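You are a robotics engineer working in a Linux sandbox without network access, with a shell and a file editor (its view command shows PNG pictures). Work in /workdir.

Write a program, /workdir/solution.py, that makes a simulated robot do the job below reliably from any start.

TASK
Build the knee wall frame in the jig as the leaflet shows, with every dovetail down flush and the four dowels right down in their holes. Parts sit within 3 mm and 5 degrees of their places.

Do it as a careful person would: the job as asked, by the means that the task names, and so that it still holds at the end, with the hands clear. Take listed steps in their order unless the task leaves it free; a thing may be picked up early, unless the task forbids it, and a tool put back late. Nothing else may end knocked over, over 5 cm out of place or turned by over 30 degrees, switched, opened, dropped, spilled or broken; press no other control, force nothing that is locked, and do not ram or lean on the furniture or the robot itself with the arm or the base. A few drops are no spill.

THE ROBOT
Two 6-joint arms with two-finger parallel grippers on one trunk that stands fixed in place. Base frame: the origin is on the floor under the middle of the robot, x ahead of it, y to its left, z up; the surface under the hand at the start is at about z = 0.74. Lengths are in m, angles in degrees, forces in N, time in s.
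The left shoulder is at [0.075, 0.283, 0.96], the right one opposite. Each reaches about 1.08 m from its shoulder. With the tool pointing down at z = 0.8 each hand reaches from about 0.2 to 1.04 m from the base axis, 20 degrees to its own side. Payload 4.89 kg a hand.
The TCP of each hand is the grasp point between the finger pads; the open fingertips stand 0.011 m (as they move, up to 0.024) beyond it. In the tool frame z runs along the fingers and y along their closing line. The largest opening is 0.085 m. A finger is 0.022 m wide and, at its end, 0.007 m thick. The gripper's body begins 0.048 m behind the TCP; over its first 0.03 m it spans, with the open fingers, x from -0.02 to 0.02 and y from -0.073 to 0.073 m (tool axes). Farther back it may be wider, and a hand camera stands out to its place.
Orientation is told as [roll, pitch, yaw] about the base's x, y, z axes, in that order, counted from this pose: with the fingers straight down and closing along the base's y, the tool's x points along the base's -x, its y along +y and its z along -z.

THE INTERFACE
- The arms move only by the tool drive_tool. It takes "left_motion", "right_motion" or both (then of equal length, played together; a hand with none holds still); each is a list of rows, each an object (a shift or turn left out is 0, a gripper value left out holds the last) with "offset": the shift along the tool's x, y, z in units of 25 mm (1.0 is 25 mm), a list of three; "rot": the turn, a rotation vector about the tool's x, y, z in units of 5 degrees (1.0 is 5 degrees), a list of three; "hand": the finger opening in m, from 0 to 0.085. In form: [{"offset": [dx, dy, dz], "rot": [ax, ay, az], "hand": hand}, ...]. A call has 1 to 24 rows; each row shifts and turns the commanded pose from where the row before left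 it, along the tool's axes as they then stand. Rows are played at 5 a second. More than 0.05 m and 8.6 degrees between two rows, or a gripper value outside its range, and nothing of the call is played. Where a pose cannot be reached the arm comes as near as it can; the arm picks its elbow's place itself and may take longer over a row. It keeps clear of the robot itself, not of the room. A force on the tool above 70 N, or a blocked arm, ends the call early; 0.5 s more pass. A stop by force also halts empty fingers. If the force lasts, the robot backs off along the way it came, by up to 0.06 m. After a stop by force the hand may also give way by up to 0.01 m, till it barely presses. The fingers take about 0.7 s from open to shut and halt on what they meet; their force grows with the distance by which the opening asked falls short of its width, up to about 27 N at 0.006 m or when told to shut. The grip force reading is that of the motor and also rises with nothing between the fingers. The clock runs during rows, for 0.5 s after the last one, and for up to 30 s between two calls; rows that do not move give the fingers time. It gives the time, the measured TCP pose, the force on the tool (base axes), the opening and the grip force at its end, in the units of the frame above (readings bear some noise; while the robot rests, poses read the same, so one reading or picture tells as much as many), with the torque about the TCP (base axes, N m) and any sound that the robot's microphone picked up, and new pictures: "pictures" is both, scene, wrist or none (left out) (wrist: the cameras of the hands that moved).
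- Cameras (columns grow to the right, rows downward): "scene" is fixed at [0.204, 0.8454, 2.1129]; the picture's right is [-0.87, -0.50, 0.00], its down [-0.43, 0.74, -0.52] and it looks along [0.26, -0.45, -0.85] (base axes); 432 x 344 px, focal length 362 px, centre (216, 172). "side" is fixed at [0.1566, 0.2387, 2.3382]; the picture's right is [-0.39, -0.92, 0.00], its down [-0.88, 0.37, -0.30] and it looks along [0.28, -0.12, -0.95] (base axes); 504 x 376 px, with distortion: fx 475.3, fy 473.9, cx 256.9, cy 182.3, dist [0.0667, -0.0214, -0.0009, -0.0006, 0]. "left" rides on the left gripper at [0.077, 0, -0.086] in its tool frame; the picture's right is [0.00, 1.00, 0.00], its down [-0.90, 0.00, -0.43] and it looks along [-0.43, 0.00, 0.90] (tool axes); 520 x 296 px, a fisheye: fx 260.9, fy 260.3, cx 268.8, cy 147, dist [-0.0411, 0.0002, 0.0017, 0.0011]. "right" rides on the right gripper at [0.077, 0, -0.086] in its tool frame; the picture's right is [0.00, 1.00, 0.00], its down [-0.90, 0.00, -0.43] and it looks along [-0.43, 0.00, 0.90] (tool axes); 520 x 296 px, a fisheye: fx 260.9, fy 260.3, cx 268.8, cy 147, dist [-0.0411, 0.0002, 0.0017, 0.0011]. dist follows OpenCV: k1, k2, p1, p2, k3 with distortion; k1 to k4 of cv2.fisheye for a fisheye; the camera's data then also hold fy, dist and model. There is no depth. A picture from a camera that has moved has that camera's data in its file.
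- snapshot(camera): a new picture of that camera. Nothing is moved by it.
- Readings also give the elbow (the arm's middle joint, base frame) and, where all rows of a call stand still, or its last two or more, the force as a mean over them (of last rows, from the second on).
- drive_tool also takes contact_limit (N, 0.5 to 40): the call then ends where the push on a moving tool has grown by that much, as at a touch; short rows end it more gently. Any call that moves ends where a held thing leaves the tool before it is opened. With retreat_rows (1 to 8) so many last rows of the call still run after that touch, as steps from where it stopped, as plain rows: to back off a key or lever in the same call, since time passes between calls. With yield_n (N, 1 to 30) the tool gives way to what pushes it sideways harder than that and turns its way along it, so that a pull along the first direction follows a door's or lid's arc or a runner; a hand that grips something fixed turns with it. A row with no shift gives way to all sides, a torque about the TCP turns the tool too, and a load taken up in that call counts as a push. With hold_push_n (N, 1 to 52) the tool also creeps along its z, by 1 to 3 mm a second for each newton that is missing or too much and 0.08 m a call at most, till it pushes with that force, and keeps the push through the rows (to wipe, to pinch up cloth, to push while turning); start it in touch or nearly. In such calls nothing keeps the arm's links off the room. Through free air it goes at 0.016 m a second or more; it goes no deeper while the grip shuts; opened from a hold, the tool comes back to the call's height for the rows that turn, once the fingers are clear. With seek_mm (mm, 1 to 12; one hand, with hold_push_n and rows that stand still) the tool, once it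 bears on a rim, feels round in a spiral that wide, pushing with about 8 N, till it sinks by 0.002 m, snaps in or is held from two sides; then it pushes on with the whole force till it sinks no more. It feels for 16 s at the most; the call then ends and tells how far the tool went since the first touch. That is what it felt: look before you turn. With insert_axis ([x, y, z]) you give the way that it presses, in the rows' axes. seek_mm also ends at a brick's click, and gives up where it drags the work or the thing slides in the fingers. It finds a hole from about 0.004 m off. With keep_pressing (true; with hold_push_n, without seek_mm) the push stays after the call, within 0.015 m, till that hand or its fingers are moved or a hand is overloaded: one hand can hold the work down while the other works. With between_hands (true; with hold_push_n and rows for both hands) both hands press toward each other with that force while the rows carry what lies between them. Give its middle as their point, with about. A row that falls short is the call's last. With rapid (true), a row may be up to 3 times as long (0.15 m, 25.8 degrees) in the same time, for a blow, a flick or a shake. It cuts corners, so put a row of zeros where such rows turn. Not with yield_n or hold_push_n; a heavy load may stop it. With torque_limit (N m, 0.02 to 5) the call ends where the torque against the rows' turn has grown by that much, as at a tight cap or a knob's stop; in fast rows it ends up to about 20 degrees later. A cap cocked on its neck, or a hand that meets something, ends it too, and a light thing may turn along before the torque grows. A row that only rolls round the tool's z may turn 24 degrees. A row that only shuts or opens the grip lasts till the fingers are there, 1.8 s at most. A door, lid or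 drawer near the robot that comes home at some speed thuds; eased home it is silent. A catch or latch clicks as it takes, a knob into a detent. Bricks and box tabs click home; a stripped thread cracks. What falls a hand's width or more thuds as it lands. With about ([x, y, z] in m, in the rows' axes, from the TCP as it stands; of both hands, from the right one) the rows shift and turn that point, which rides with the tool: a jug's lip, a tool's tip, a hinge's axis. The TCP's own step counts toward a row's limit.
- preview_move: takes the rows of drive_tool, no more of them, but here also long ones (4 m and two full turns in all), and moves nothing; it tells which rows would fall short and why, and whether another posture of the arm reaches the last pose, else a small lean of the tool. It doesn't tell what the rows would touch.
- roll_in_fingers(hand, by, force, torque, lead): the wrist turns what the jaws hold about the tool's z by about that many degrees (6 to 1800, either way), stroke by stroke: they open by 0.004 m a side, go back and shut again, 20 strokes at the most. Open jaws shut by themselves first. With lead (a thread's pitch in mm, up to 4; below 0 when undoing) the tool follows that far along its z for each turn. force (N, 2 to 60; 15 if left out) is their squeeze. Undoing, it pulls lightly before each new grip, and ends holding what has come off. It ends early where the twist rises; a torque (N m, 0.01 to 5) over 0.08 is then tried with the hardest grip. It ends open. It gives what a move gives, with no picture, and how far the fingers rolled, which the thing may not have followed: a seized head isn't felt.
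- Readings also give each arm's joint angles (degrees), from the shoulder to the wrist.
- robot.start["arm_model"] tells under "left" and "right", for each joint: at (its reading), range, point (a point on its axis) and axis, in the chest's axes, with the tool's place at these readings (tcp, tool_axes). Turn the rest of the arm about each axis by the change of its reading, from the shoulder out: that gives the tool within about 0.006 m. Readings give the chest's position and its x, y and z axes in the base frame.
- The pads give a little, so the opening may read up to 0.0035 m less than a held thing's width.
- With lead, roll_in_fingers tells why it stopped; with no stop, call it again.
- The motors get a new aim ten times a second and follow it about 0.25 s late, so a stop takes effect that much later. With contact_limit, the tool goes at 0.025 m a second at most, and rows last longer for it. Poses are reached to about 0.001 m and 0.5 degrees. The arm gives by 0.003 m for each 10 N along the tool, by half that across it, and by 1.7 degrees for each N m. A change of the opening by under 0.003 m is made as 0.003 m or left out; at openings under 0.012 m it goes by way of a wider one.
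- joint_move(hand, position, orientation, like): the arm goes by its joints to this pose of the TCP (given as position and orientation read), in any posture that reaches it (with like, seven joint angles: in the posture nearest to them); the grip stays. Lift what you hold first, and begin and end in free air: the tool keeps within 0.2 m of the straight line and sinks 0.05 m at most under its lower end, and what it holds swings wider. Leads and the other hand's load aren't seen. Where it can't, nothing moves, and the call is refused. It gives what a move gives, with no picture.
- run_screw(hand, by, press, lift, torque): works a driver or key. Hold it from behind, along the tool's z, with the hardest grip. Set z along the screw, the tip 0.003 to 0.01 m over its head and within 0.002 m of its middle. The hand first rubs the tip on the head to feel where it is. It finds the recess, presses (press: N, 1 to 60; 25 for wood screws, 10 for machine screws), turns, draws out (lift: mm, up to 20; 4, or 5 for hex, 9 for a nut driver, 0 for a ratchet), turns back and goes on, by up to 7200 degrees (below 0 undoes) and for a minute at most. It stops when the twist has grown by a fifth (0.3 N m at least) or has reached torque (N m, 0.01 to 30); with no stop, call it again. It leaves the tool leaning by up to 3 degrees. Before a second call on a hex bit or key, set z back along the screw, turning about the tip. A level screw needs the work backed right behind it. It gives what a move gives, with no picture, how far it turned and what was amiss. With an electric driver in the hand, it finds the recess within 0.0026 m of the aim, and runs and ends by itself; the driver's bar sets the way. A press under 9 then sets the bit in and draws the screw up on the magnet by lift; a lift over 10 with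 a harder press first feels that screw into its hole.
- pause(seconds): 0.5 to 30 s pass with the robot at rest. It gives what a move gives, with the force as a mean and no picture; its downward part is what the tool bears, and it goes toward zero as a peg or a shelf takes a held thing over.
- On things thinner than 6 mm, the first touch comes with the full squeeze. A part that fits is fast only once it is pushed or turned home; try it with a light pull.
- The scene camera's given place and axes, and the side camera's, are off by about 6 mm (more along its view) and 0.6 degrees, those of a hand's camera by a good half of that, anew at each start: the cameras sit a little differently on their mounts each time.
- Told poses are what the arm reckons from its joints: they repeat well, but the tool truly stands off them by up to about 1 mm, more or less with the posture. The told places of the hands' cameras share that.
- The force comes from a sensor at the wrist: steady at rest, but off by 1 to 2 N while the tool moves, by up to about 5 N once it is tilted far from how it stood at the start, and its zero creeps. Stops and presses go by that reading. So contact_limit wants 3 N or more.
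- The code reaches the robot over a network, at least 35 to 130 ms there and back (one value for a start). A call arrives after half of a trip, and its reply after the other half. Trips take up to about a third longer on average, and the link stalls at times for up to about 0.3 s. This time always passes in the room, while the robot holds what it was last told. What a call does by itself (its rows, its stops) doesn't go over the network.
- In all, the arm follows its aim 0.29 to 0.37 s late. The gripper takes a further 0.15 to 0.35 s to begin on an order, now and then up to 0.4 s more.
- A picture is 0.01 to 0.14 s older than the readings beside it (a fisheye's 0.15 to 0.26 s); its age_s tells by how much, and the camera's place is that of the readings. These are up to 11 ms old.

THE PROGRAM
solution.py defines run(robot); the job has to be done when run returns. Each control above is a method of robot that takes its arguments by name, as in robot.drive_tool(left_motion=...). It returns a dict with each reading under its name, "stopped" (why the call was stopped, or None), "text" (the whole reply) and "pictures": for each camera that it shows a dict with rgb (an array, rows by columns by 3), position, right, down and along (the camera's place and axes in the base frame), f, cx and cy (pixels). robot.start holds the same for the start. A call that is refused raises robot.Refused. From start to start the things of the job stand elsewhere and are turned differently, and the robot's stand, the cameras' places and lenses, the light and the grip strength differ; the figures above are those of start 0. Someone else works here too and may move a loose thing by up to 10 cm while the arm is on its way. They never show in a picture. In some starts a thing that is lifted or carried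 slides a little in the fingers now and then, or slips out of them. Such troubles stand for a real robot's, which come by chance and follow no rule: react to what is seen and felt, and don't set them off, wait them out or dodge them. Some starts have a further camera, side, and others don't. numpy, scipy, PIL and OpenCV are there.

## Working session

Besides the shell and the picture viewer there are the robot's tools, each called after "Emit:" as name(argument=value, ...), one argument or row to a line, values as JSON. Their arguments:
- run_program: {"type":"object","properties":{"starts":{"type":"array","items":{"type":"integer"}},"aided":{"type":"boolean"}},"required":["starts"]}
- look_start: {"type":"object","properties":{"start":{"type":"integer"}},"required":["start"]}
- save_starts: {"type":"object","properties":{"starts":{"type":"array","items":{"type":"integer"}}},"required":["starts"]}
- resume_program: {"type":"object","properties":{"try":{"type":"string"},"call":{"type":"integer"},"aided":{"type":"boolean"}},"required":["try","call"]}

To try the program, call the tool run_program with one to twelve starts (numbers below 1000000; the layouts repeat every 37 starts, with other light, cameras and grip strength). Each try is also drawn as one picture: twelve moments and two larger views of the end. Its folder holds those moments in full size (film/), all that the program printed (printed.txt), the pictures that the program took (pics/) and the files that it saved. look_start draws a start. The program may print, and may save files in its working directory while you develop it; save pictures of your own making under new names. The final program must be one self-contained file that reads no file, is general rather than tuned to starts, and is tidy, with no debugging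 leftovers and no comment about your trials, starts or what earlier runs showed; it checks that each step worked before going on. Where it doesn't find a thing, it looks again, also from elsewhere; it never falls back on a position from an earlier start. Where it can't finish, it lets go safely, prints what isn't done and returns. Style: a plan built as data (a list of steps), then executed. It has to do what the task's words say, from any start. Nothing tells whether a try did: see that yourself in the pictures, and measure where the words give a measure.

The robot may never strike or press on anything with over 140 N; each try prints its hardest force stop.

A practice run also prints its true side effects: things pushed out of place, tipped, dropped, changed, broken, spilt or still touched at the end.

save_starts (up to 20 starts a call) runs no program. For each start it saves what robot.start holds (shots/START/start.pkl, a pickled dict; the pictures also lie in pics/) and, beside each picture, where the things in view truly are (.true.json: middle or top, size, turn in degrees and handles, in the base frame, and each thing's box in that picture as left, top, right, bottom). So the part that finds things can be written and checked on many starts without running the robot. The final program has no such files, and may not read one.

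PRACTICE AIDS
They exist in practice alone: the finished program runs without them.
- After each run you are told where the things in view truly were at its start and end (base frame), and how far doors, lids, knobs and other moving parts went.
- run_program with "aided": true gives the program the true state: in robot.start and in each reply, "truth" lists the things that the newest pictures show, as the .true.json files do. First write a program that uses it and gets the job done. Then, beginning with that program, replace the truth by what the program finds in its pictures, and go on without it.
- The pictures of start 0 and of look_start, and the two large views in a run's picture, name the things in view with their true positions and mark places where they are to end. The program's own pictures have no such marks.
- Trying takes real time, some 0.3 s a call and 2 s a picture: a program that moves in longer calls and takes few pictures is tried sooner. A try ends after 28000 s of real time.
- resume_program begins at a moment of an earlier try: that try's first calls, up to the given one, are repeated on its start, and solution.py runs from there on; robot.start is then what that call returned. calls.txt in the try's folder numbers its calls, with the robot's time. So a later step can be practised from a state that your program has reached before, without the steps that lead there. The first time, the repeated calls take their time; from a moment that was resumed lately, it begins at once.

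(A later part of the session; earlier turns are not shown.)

```bash
cd /workdir; ls runs/004_start0 runs/004_start0/pics runs/004_start0/film; head -c 3500 runs/004_start0/printed.txt; cat runs/004_start0/calls.txt | head -8
cat > tmp/mont.py <<'E'
import sys
from PIL import Image, ImageDraw
def mont(files,out,cols=2,sc=2,rot=False):
    ims=[Image.open(f).convert('RGB') for f in files]
    w=max(i.width for i in ims);h=max(i.height for i in ims); w=int(w*sc);h=int(h*sc)
    W=Image.new('RGB',(cols*w,((len(ims)+cols-1)//cols)*h))
    for k,(f,im) in enumerate(zip(files,ims)):
        im=im.resize((int(im.width*sc),int(im.height*sc)),Image.LANCZOS)
        if rot: im=im.rotate(180)
        ImageDraw.Draw(im).text((3,3),f.split('/')[-1],fill='red'); W.paste(im,(k%cols*w,k//cols*h))
    W.save(out)
if __name__=='__main__':
    mont(sys.argv[5:],sys.argv[1],int(sys.argv[2]),float(sys.argv[3]),int(sys.argv[4]))
E
python3 tmp/mont.py tmp/a.png 2 2 1 $(ls runs/004_start0/pics/*left.png | sed -n 3,8p)
```

```text
runs/004_start0:
calls.txt
film
film.png
pics
printed.txt
solution.py

runs/004_start0/film:
00_0s.png
01_6s.png
02_11s.png
03_18s.png
04_24s.png
05_30s.png
06_30s.png
07_36s.png
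08_42s.png
09_50s.png
10_58s.png
11_58s.png

runs/004_start0/pics:
000_left.json
000_left.png
000_right.json
000_right.png
000_scene.json
000_scene.png
000_side.json
000_side.png
001_left.json
001_left.png
002_left.json
002_left.png
003_left.json
003_left.png
005_left.json
005_left.png
006_left.json
006_left.png
007_left.json
007_left.png
009_left.json
009_left.png
010_left.json
010_left.png
011_left.json
011_left.png
012_left.json
012_left.png
014_left.json
014_left.png
015_right.json
015_right.png
017_right.json
017_right.png
018_right.json
018_right.png
020_right.json
020_right.png
021_right.json
021_right.png
023_right.json
023_right.png
024_right.json
024_right.png
027_right.json
027_right.png
028_right.json
028_right.png
031_right.json
031_right.png
032_right.json
032_right.png
033_right.json
033_right.png
033_scene.json
033_scene.png
left go [0.62 0.33 1.1 ] -> [0.62, 0.3303, 1.1002] [0.0, -30.0, 0.0] F [0.4, 0.5, 0.1] T [-0.03, 0.05, -0.03] gap 0.0853 0.1 t 1.7 None
t: 1.7
left_position: [0.62, 0.3303, 1.1002]
left_orientation: [0.0, -30.0, 0.0]
left_contact_force: [0.4, 0.5, 0.1]
left_wrist_torque: [-0.03, 0.05, -0.03]
left_finger_gap: 0.0853
left_grasp_force: 0.1
left_joint angles: [-5.8, -4.2, 0.0, 112.7, 138.4, 87.1, -5.0]
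left_elbow: [0.03, 0.41, 1.384]
right_position: [0.6535, -0.2716, 1.0671]
right_orientation: [0.0, -0.1, 0.0]
right_contact_force: [-0.3, -0.2, 0.0]
right_wrist_torque: [0.03, -0.03, -0.01]
right_finger_gap: 0.0853
right_grasp_force: 0.1
right_joint angles: [1.4, 14.9, 0.0, 84.1, 99.1, 90.0, 1.3]
right_elbow: [0.169, -0.4101, 1.3712]
left joints allow a turn about the tool's z of: [170.0, -180.0]
chest position: [0.0, 0.0002, 0.9599]
chest axes: [[1.0, 0.0001, 0.0], [-0.0001, 1.0, 0.0], [0.0, 0.0, 1.0]]
{'stopped': None, 't': 1.7, 'left_position': [0.62, 0.3303, 1.1002], 'left_orientation': [0.0, -30.0, 0.0], 'left_contact_force': [0.4, 0.5, 0.1], 'left_wrist_torque': [-0.03, 0.05, -0.03], 'left_finger_gap': 0.0853, 'left_grasp_force': 0.1, 'left_joint angles': [-5.8, -4.2, 0.0, 112.7, 138.4, 87.1, -5.0], 'left_elbow': [0.03, 0.41, 1.384], 'right_position': [0.6535, -0.2716, 1.0671], 'right_orientation': [0.0, -0.1, 0.0], 'right_contact_force': [-0.3, -0.2, 0.0], 'right_wrist_torque': [0.03, -0.03, -0.01], 'right_finger_gap': 0.0853, 'right_grasp_force': 0.1, 'right_joint angles': [1.4, 14.9, 0.0, 84.1, 99.1, 90.0, 1.3], 'right_elbow': [0.169, -0.4101, 1.3712], "left joints allow a turn about the tool's z of": [170.0, -180.0], 'chest position': [0.0, 0.0002, 0.9599], 'chest axes': [[1.0, 0.0001, 0.0], [-0.0001, 1.0, 0.0], [0.0, 0.0, 1.0]]}
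left go [0.8807 0.33   1.028 ] -> [0.8809, 0.3297, 1.0274] [0.0, -29.9, 0.0] F [-0.1, 1.4, 0.3] T [-0.16, 0.0, -0.08] gap 0.0853 0.0 t 4.2 None
left go [0.9977 0.45   1.0007] -> [0.9975, 0.451, 1.0009] [0.0, -30.0, 0.0] F [-0.2, 0.4, -0.2] T [-0.03, -0.05, -0.01] gap 0.0853 0.1 t 6.2 None
left go [0.9977 0.35   1.0007] -> [0.9984, 0.3494, 1.0013] [0.0, -30.0, 0.0] F [0.2, 0.4, 0.1] T [-0.04, 0.03, -0.02] gap 0.0853 0.1 t 7.9 None
left go [0.9977 0.25   1.0007] -> [0.9971, 0.25, 1.0004] [0.0, -30.0, 0.0] F [0.0, 1.3, 1.3] T [-0.15, 0.08, -0.08] gap 0.0853 0.1 t 9.6 None
left go [0.9977 0.17   1.0007] -> [0.998, 0.1699, 1.0003] [0.0, -30.0, 0.0] F [-0.5, 0.0, 0.3] T [0.01, -0.02, 0.01] gap 0.0853 0.0 t 11.3 None
left go [0.9745 0.17   0.9231] -> [0.9741, 0.1702, 0.9236] [0.1, -15.2, 0.1] F [-0.5, 1.0, 1.4] T [-0.07, 0.08, 0.02] gap 0.0853 0.2 t 13.0 None
left go [0.9745 0.25   0.9231] -> [0.9745, 0.2495, 0.9224] [-0.1, -14.8, -0.2] F [-0.2, 0.5, 0.4] T [-0.05, -0.01, -0.02] gap 0.0853 0.1 t 14.5 None
left go [0.9745 0.35   0.9231] -> [0.9749, 0.3507, 0.9235] [0.0, -14.9, -0.2] F [0.7, 1.0, 0.6] T [-0.14, 0.11, -0.03] gap 0.0853 0.0 t 16.2 None
left go [0.9745 0.45   0.9231] -> [0.9736, 0.4503, 0.9228] [-0.3, -15.1, 0.4] F [0.1, 0.2, 1.2] T [-0.01, 0.05, 0.01] gap 0.0853 0.0 t 17.9 None
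left go [0.55 0.55 1.15] -> [0.5497, 0.5487, 1.1499] [0.2, -0.4, -0.1] F [0.4, 0.4, 0.8] T [-0.05, 0.05, 0.0] gap 0.0853 0.1 t 21.4 None
right go [0.55 0.05 1.15] -> [0.5501, 0.0498, 1.1504] [0.1, 15.1, 0.0] F [0.4, 0.4, 0.7] T [-0.01, 0.04, 0.0] gap 0.0853 0.1 t 24.1 None
right go [ 0.7886 -0.12    0.8581] -> [0.7886, -0.121, 0.8584] [-0.2, 0.0, 0.1] F [0.0, 0.3, -0.2] T [-0.06, 0.01, -0.01] gap 0.0853 0.0 t 27.4 None
right go1 1.7 s drive_tool
2 4.2 s drive_tool
3 6.2 s drive_tool
4 7.9 s drive_tool
5 9.6 s drive_tool
6 11.3 s drive_tool
7 13.0 s drive_tool
8 14.5 s drive_tool
```

View /workdir/tmp/a.png

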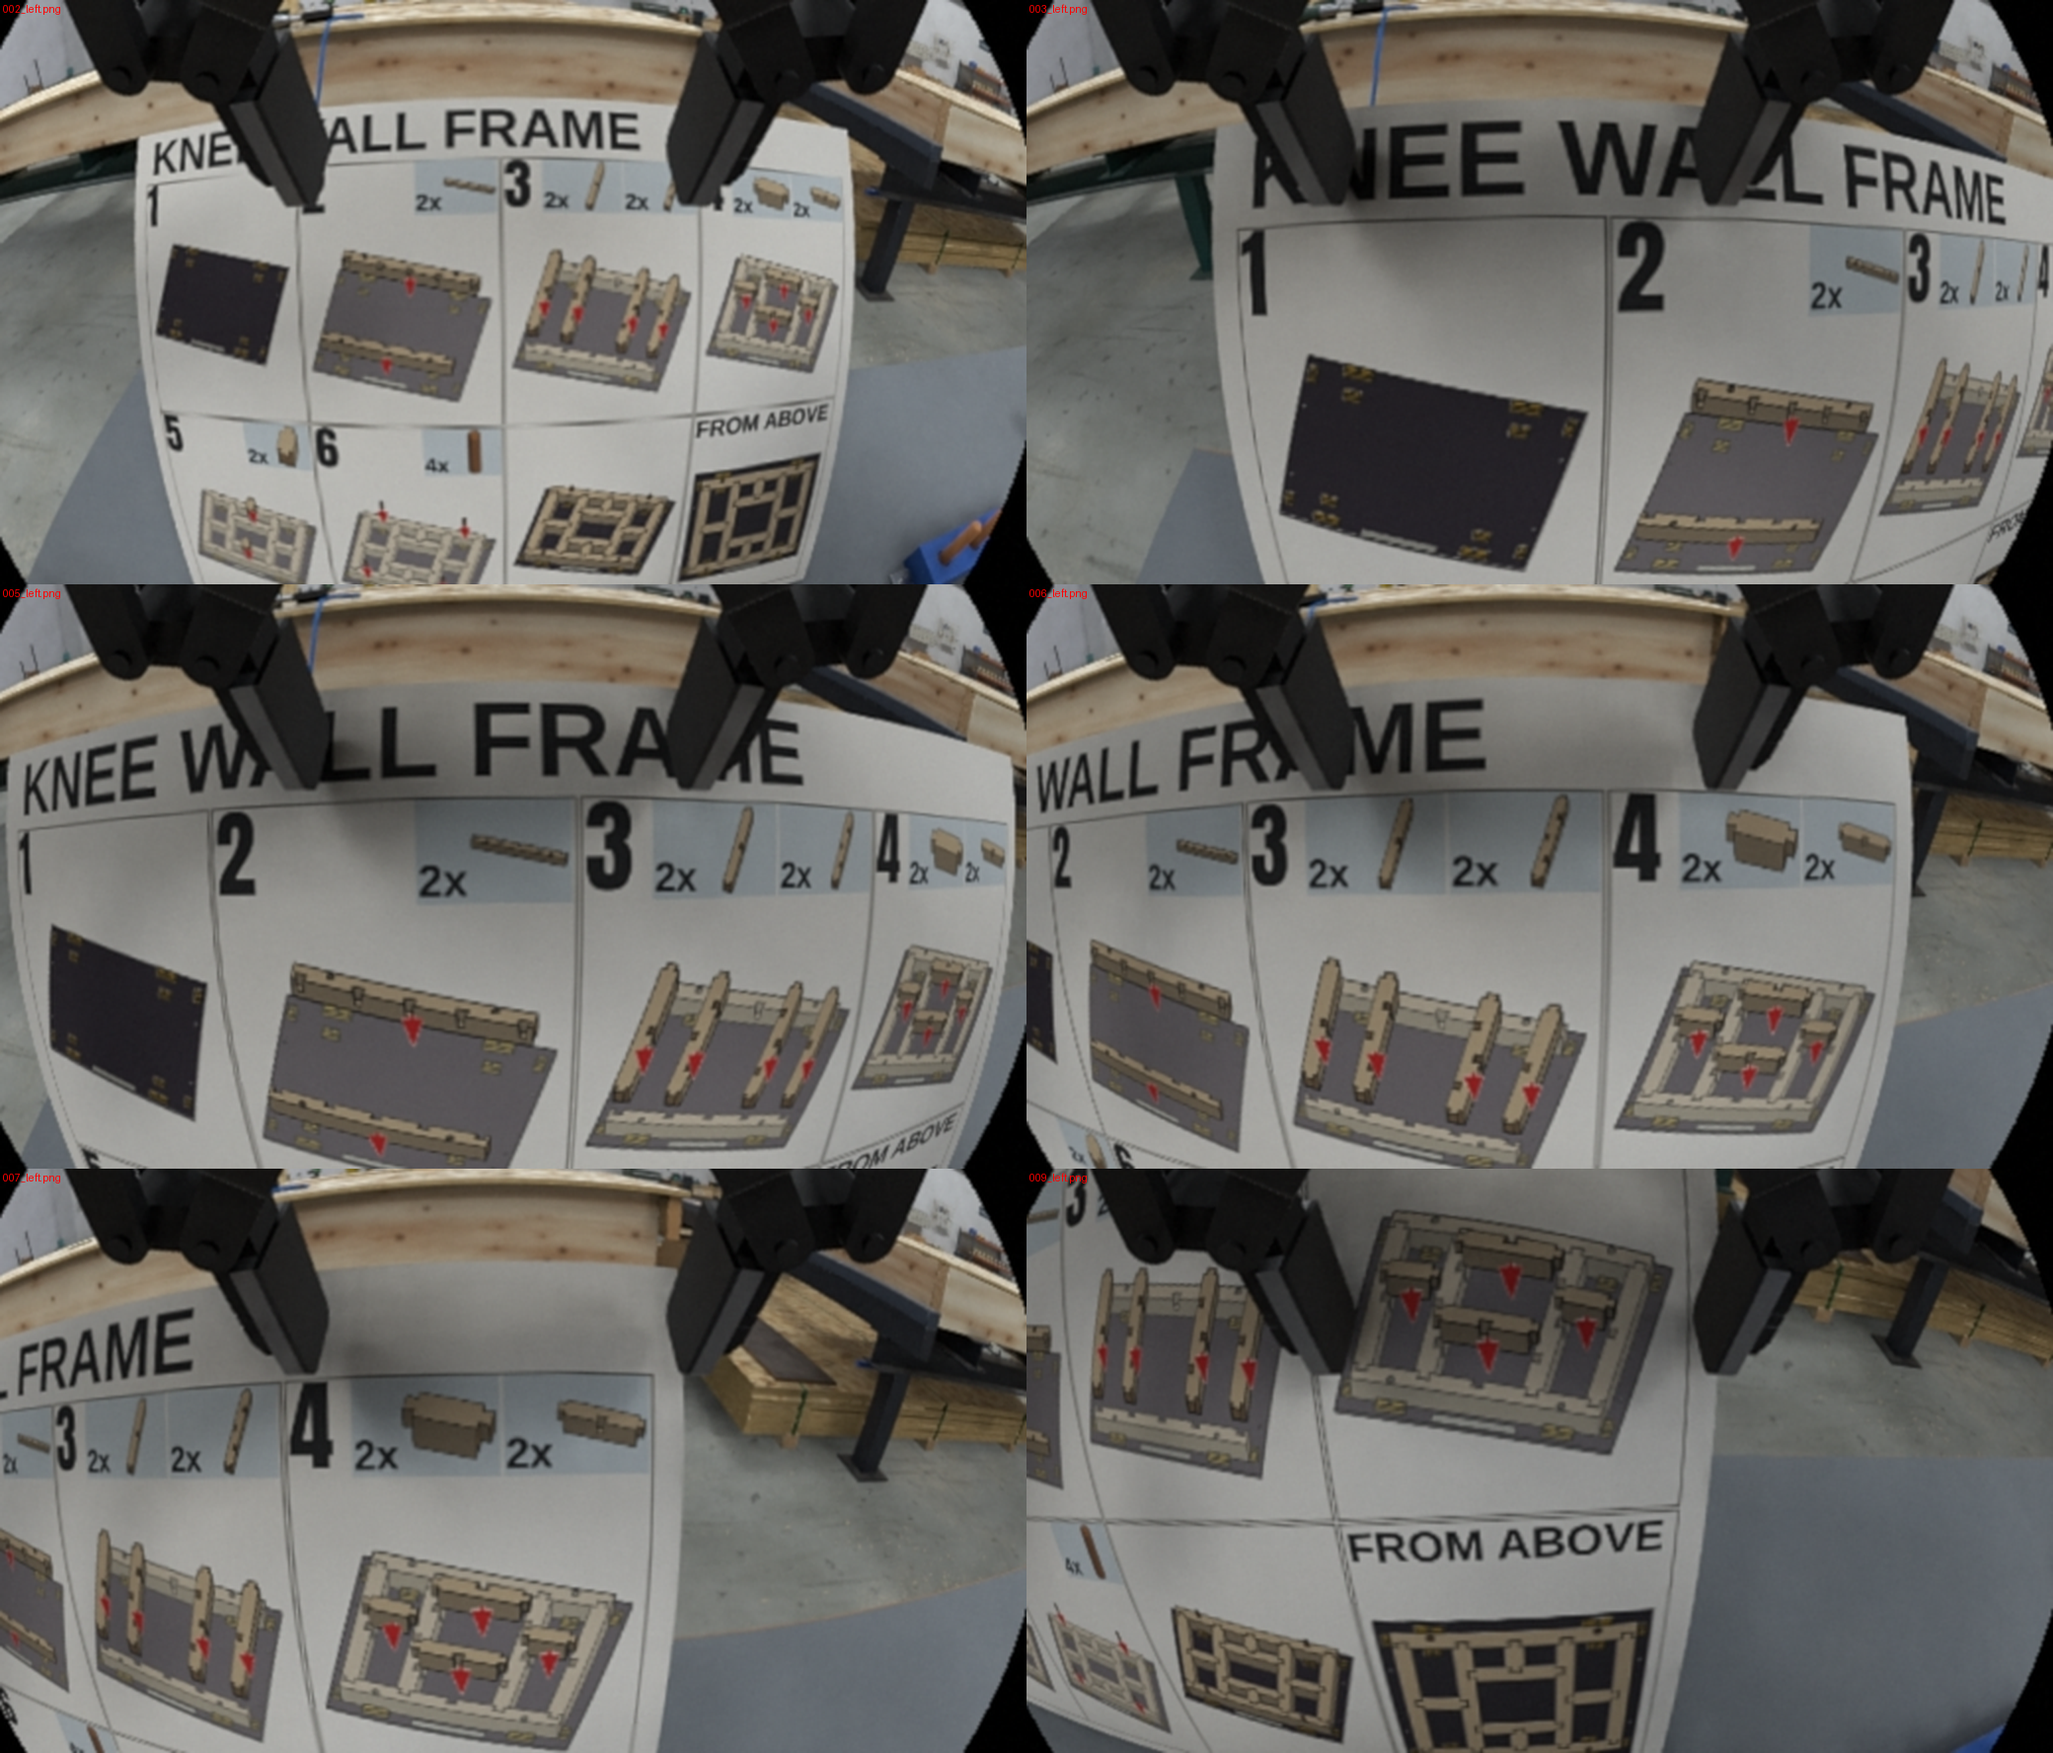

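```bash
cd /workdir; P=runs/004_start0/pics; python3 tmp/mont.py tmp/a.png 2 2 0 $P/015_right.png $P/017_right.png $P/020_right.png $P/021_right.png $P/023_right.png $P/024_right.png;  python3 tmp/mont.py tmp/b.png 2 2 0 $P/027_right.png $P/028_right.png $P/031_right.png $P/032_right.png $P/033_right.png $P/014_left.png
```

```text
(no output)
```

View /workdir/tmp/a.png

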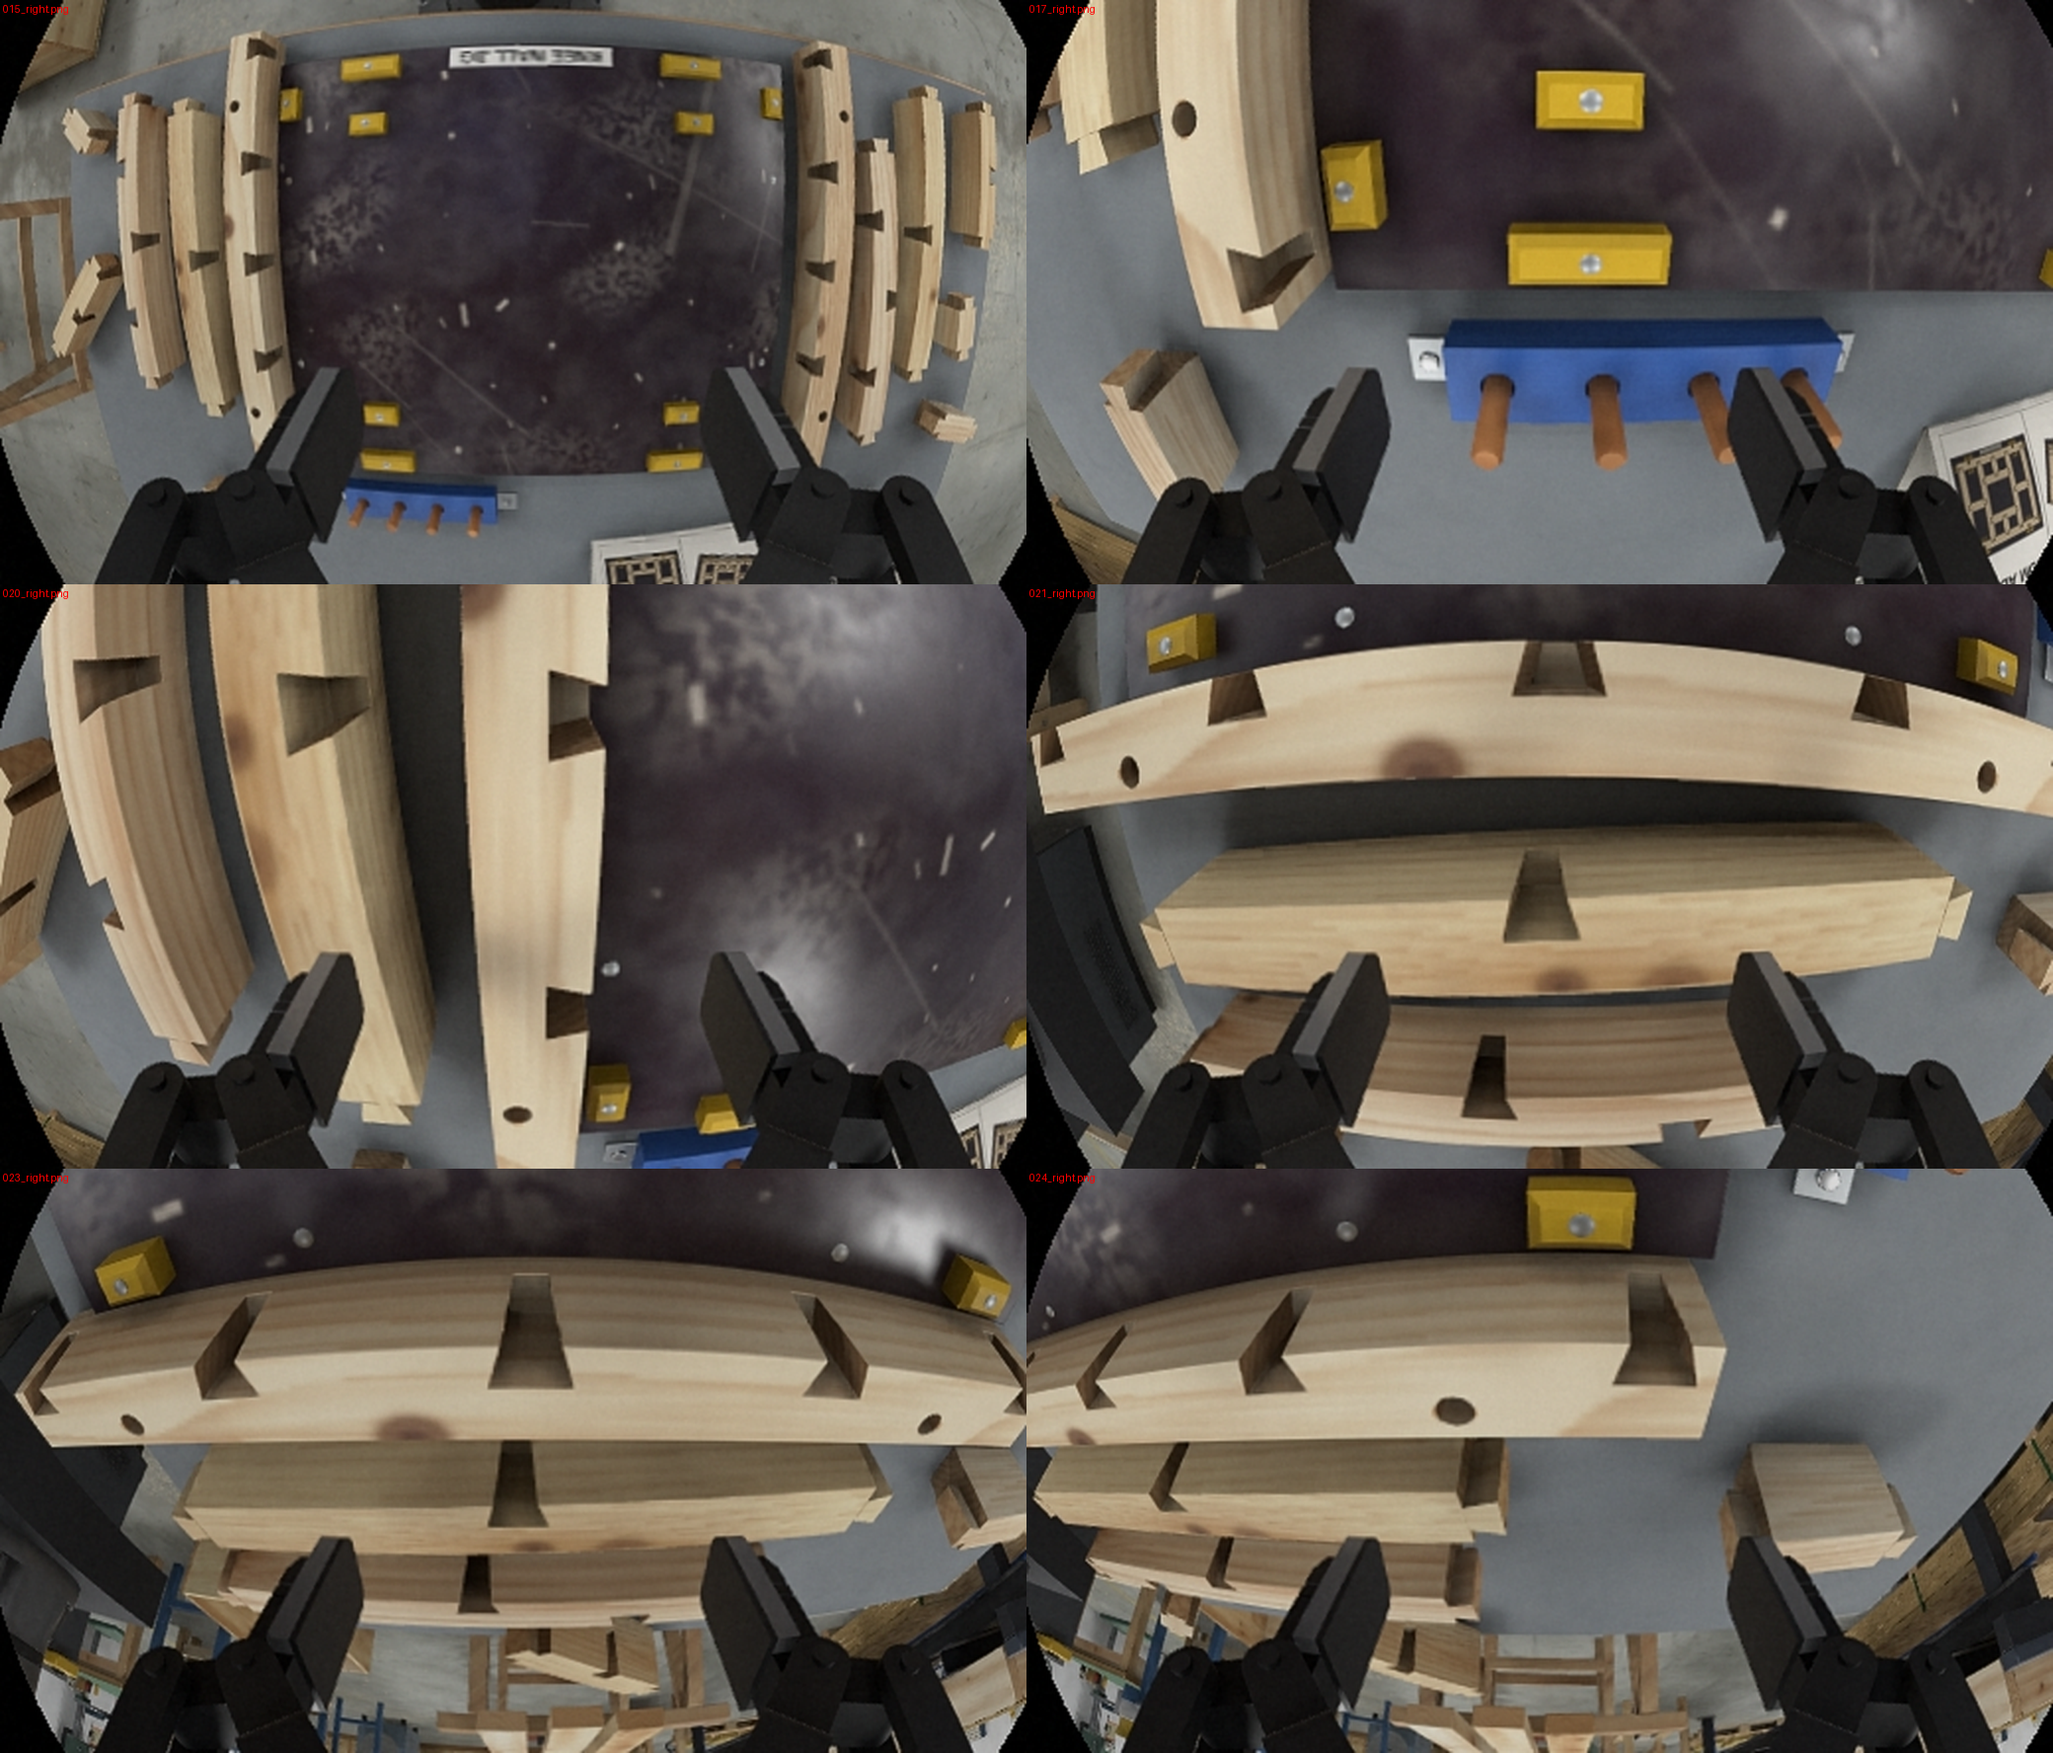

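View /workdir/tmp/b.png

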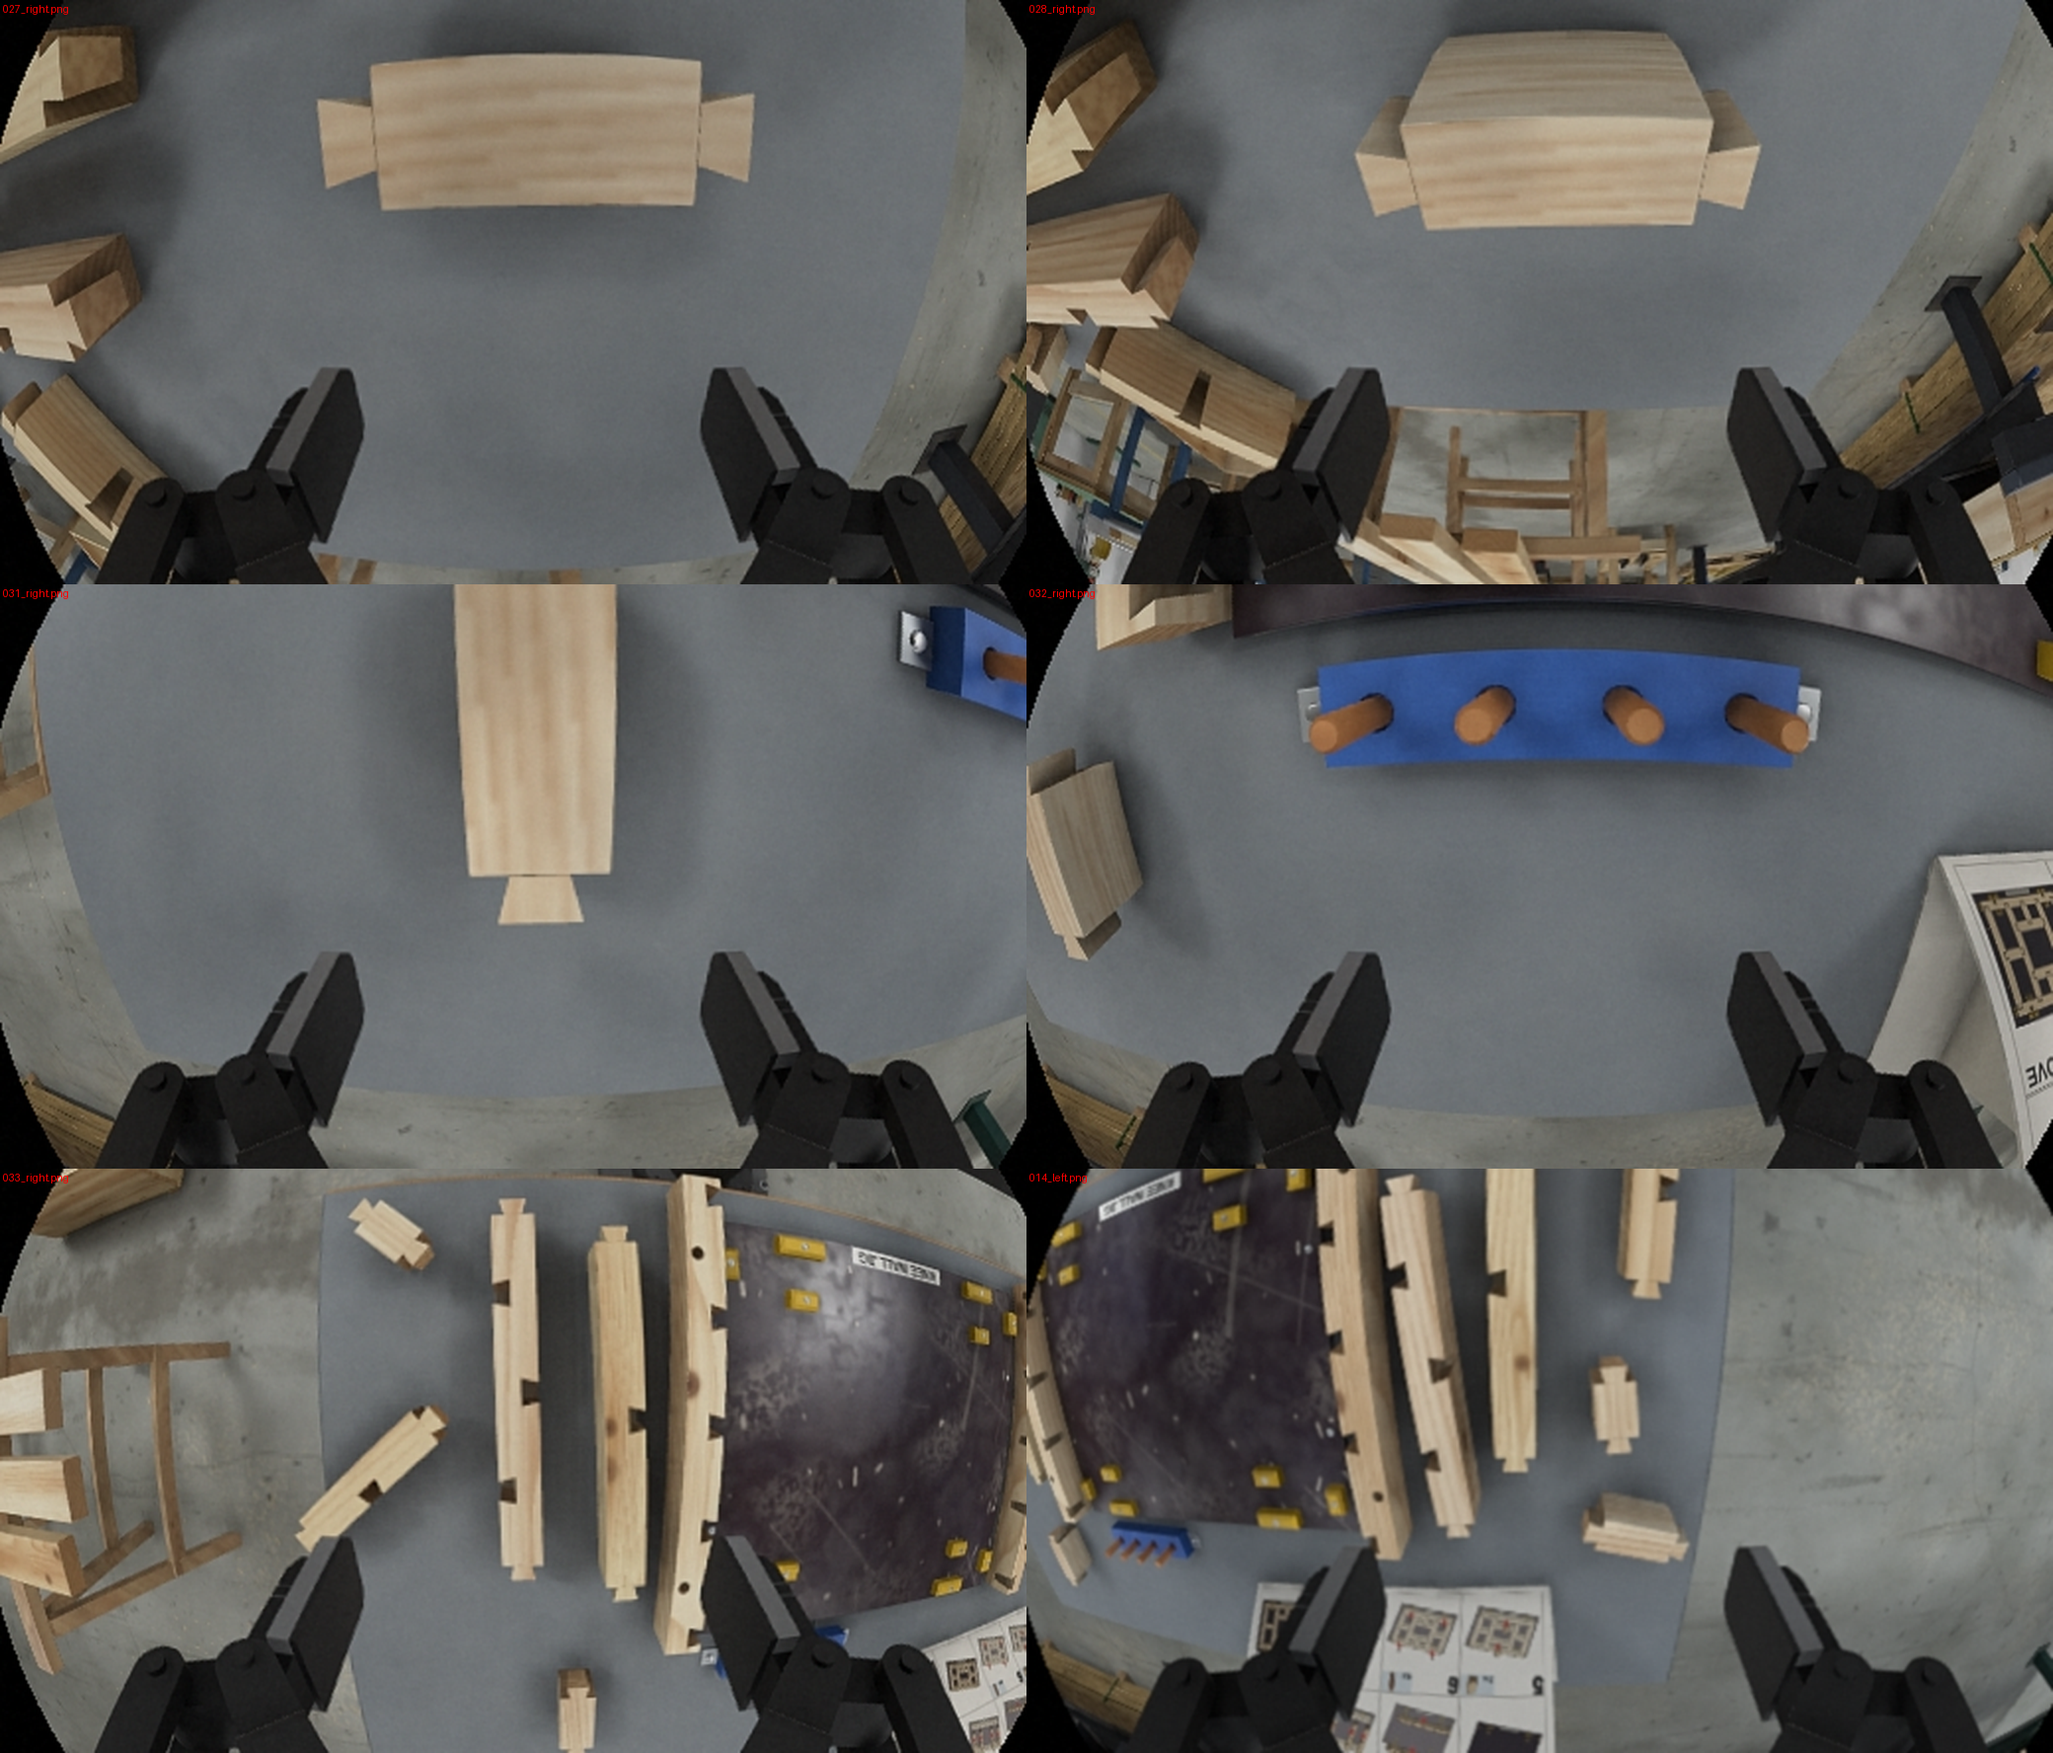

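```bash
cd /workdir; cat > tmp/cam.py <<'E'
import numpy as np, json, cv2
from PIL import Image
def load(path):
    d=json.load(open(path[:-4]+'.json')); d['rgb']=np.array(Image.open(path).convert('RGB')); return d
def proj(c,P):
    R=np.array([c['right'],c['down'],c['along']]); X=(np.asarray(P)-c['position'])@R.T
    f=c['f'];fy=c.get('fy',f)
    if c.get('model')=='fisheye':
        r=np.hypot(X[...,0],X[...,1])+1e-12; th=np.arctan2(r,X[...,2]); k=c['dist']; t2=th*th
        s=th*(1+t2*(k[0]+t2*(k[1]+t2*(k[2]+t2*k[3]))))/r
        return np.stack([c['cx']+f*X[...,0]*s,c['cy']+fy*X[...,1]*s],-1)
    x=X[...,0]/X[...,2];y=X[...,1]/X[...,2]
    if 'dist' in c:
        k1,k2,p1,p2,k3=c['dist'];r2=x*x+y*y;q=1+r2*(k1+r2*(k2+r2*k3))
        x,y=x*q+2*p1*x*y+p2*(r2+2*x*x),y*q+p1*(r2+2*y*y)+2*p2*x*y
    return np.stack([c['cx']+f*x,c['cy']+fy*y],-1)
def ray(c,uv):
    uv=np.asarray(uv,float); x=(uv[...,0]-c['cx'])/c['f'];y=(uv[...,1]-c['cy'])/c.get('fy',c['f'])
    r=np.hypot(x,y)+1e-12;th=r.copy();k=c['dist']
    for _ in range(10):
        t2=th*th; th=r/(1+t2*(k[0]+t2*(k[1]+t2*(k[2]+t2*k[3]))))
    d=np.stack([x/r*np.sin(th),y/r*np.sin(th),np.cos(th)],-1)
    return d@np.array([c['right'],c['down'],c['along']])
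def rect(c,o,u,v,nu,nv,res):
    a,b=np.meshgrid((np.arange(nu)-nu/2)*res,(np.arange(nv)-nv/2)*res)
    P=np.array(o)+a[...,None]*np.array(u)+b[...,None]*np.array(v)
    q=(proj(c,P)-0.5).astype(np.float32)
    return cv2.remap(c['rgb'],q[...,0],q[...,1],cv2.INTER_CUBIC)
def grid(im,res,step=0.01):
    im=im.copy();nv,nu=im.shape[:2]
    for k in range(-60,61):
        x=int(round(nu/2+k*step/res));y=int(round(nv/2+k*step/res))
        if 0<=x<nu: im[::4,x]=(0,255,255); cv2.putText(im,str(int(round(k*step*1000))),(x+2,12),0,0.4,(255,0,0))
        if 0<=y<nv: im[y,::4]=(0,255,255); cv2.putText(im,str(int(round(k*step*1000))),(2,y-2),0,0.4,(255,0,0))
    return im
E
python3 - <<'E'
import sys; sys.path.insert(0,'tmp')
from cam import *
P='runs/004_start0/pics/'
r=0.0001
a=grid(rect(load(P+'027_right.png'),[0.889,-0.348,0.803],[1,0,0],[0,-1,0],1400,500,r),r)
b=grid(rect(load(P+'028_right.png'),[0.889,-0.348+0.011,0.772],[1,0,0],[0,0,-1],1400,750,r),r)
c=grid(rect(load(P+'021_right.png'),[0.556,-0.24,0.803],[1,0,0],[0,-1,0],700,500,r),r)
d=grid(rect(load(P+'023_right.png'),[0.556,-0.221,0.779],[1,0,0],[0,0,-1],700,500,r),r)
Image.fromarray(np.vstack([a,b,np.hstack([c,d])])).save('tmp/a.png')
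E
```

```text
(no output)
```

View /workdir/tmp/a.png

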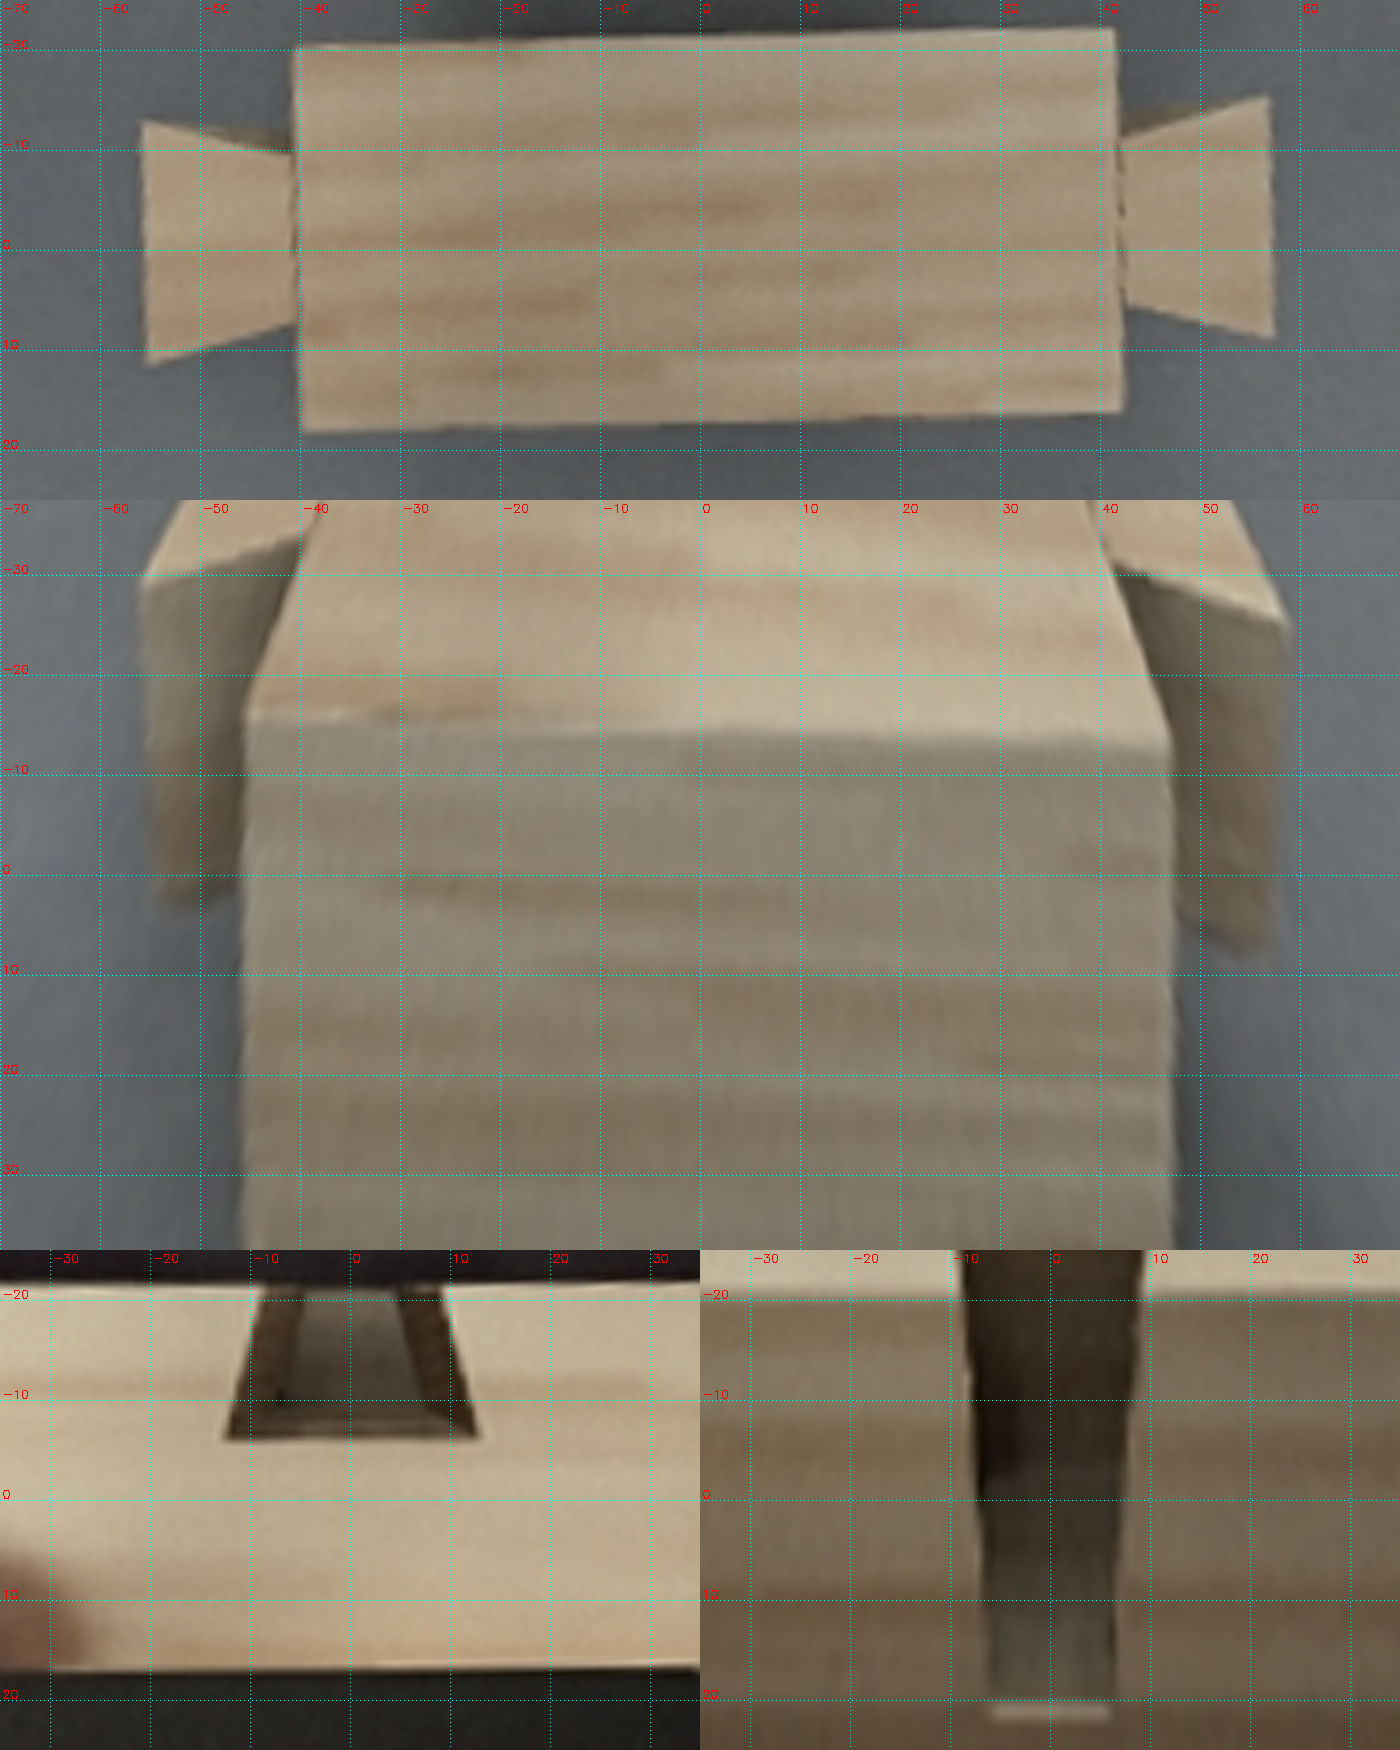

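```bash
cd /workdir; python3 - <<'E'
import sys; sys.path.insert(0,'tmp')
from cam import *
P='runs/004_start0/pics/'
r=0.0005
c=load(P+'015_right.png')
a=grid(rect(c,[0.6,0.05,0.77],[0,-1,0],[-1,0,0],1400,1200,r),r,0.05)
Image.fromarray(a).save('tmp/a.png')
r=0.00015
a=grid(rect(load(P+'017_right.png'),[0.75,-0.13,0.77],[0,-1,0],[-1,0,0],1400,900,r),r,0.01)
b=grid(rect(load(P+'018_right.png'),[0.39,-0.13,0.77],[0,-1,0],[-1,0,0],1400,900,r),r,0.01)
Image.fromarray(np.vstack([a,b])).save('tmp/b.png')
E
```

```text
(no output)
```

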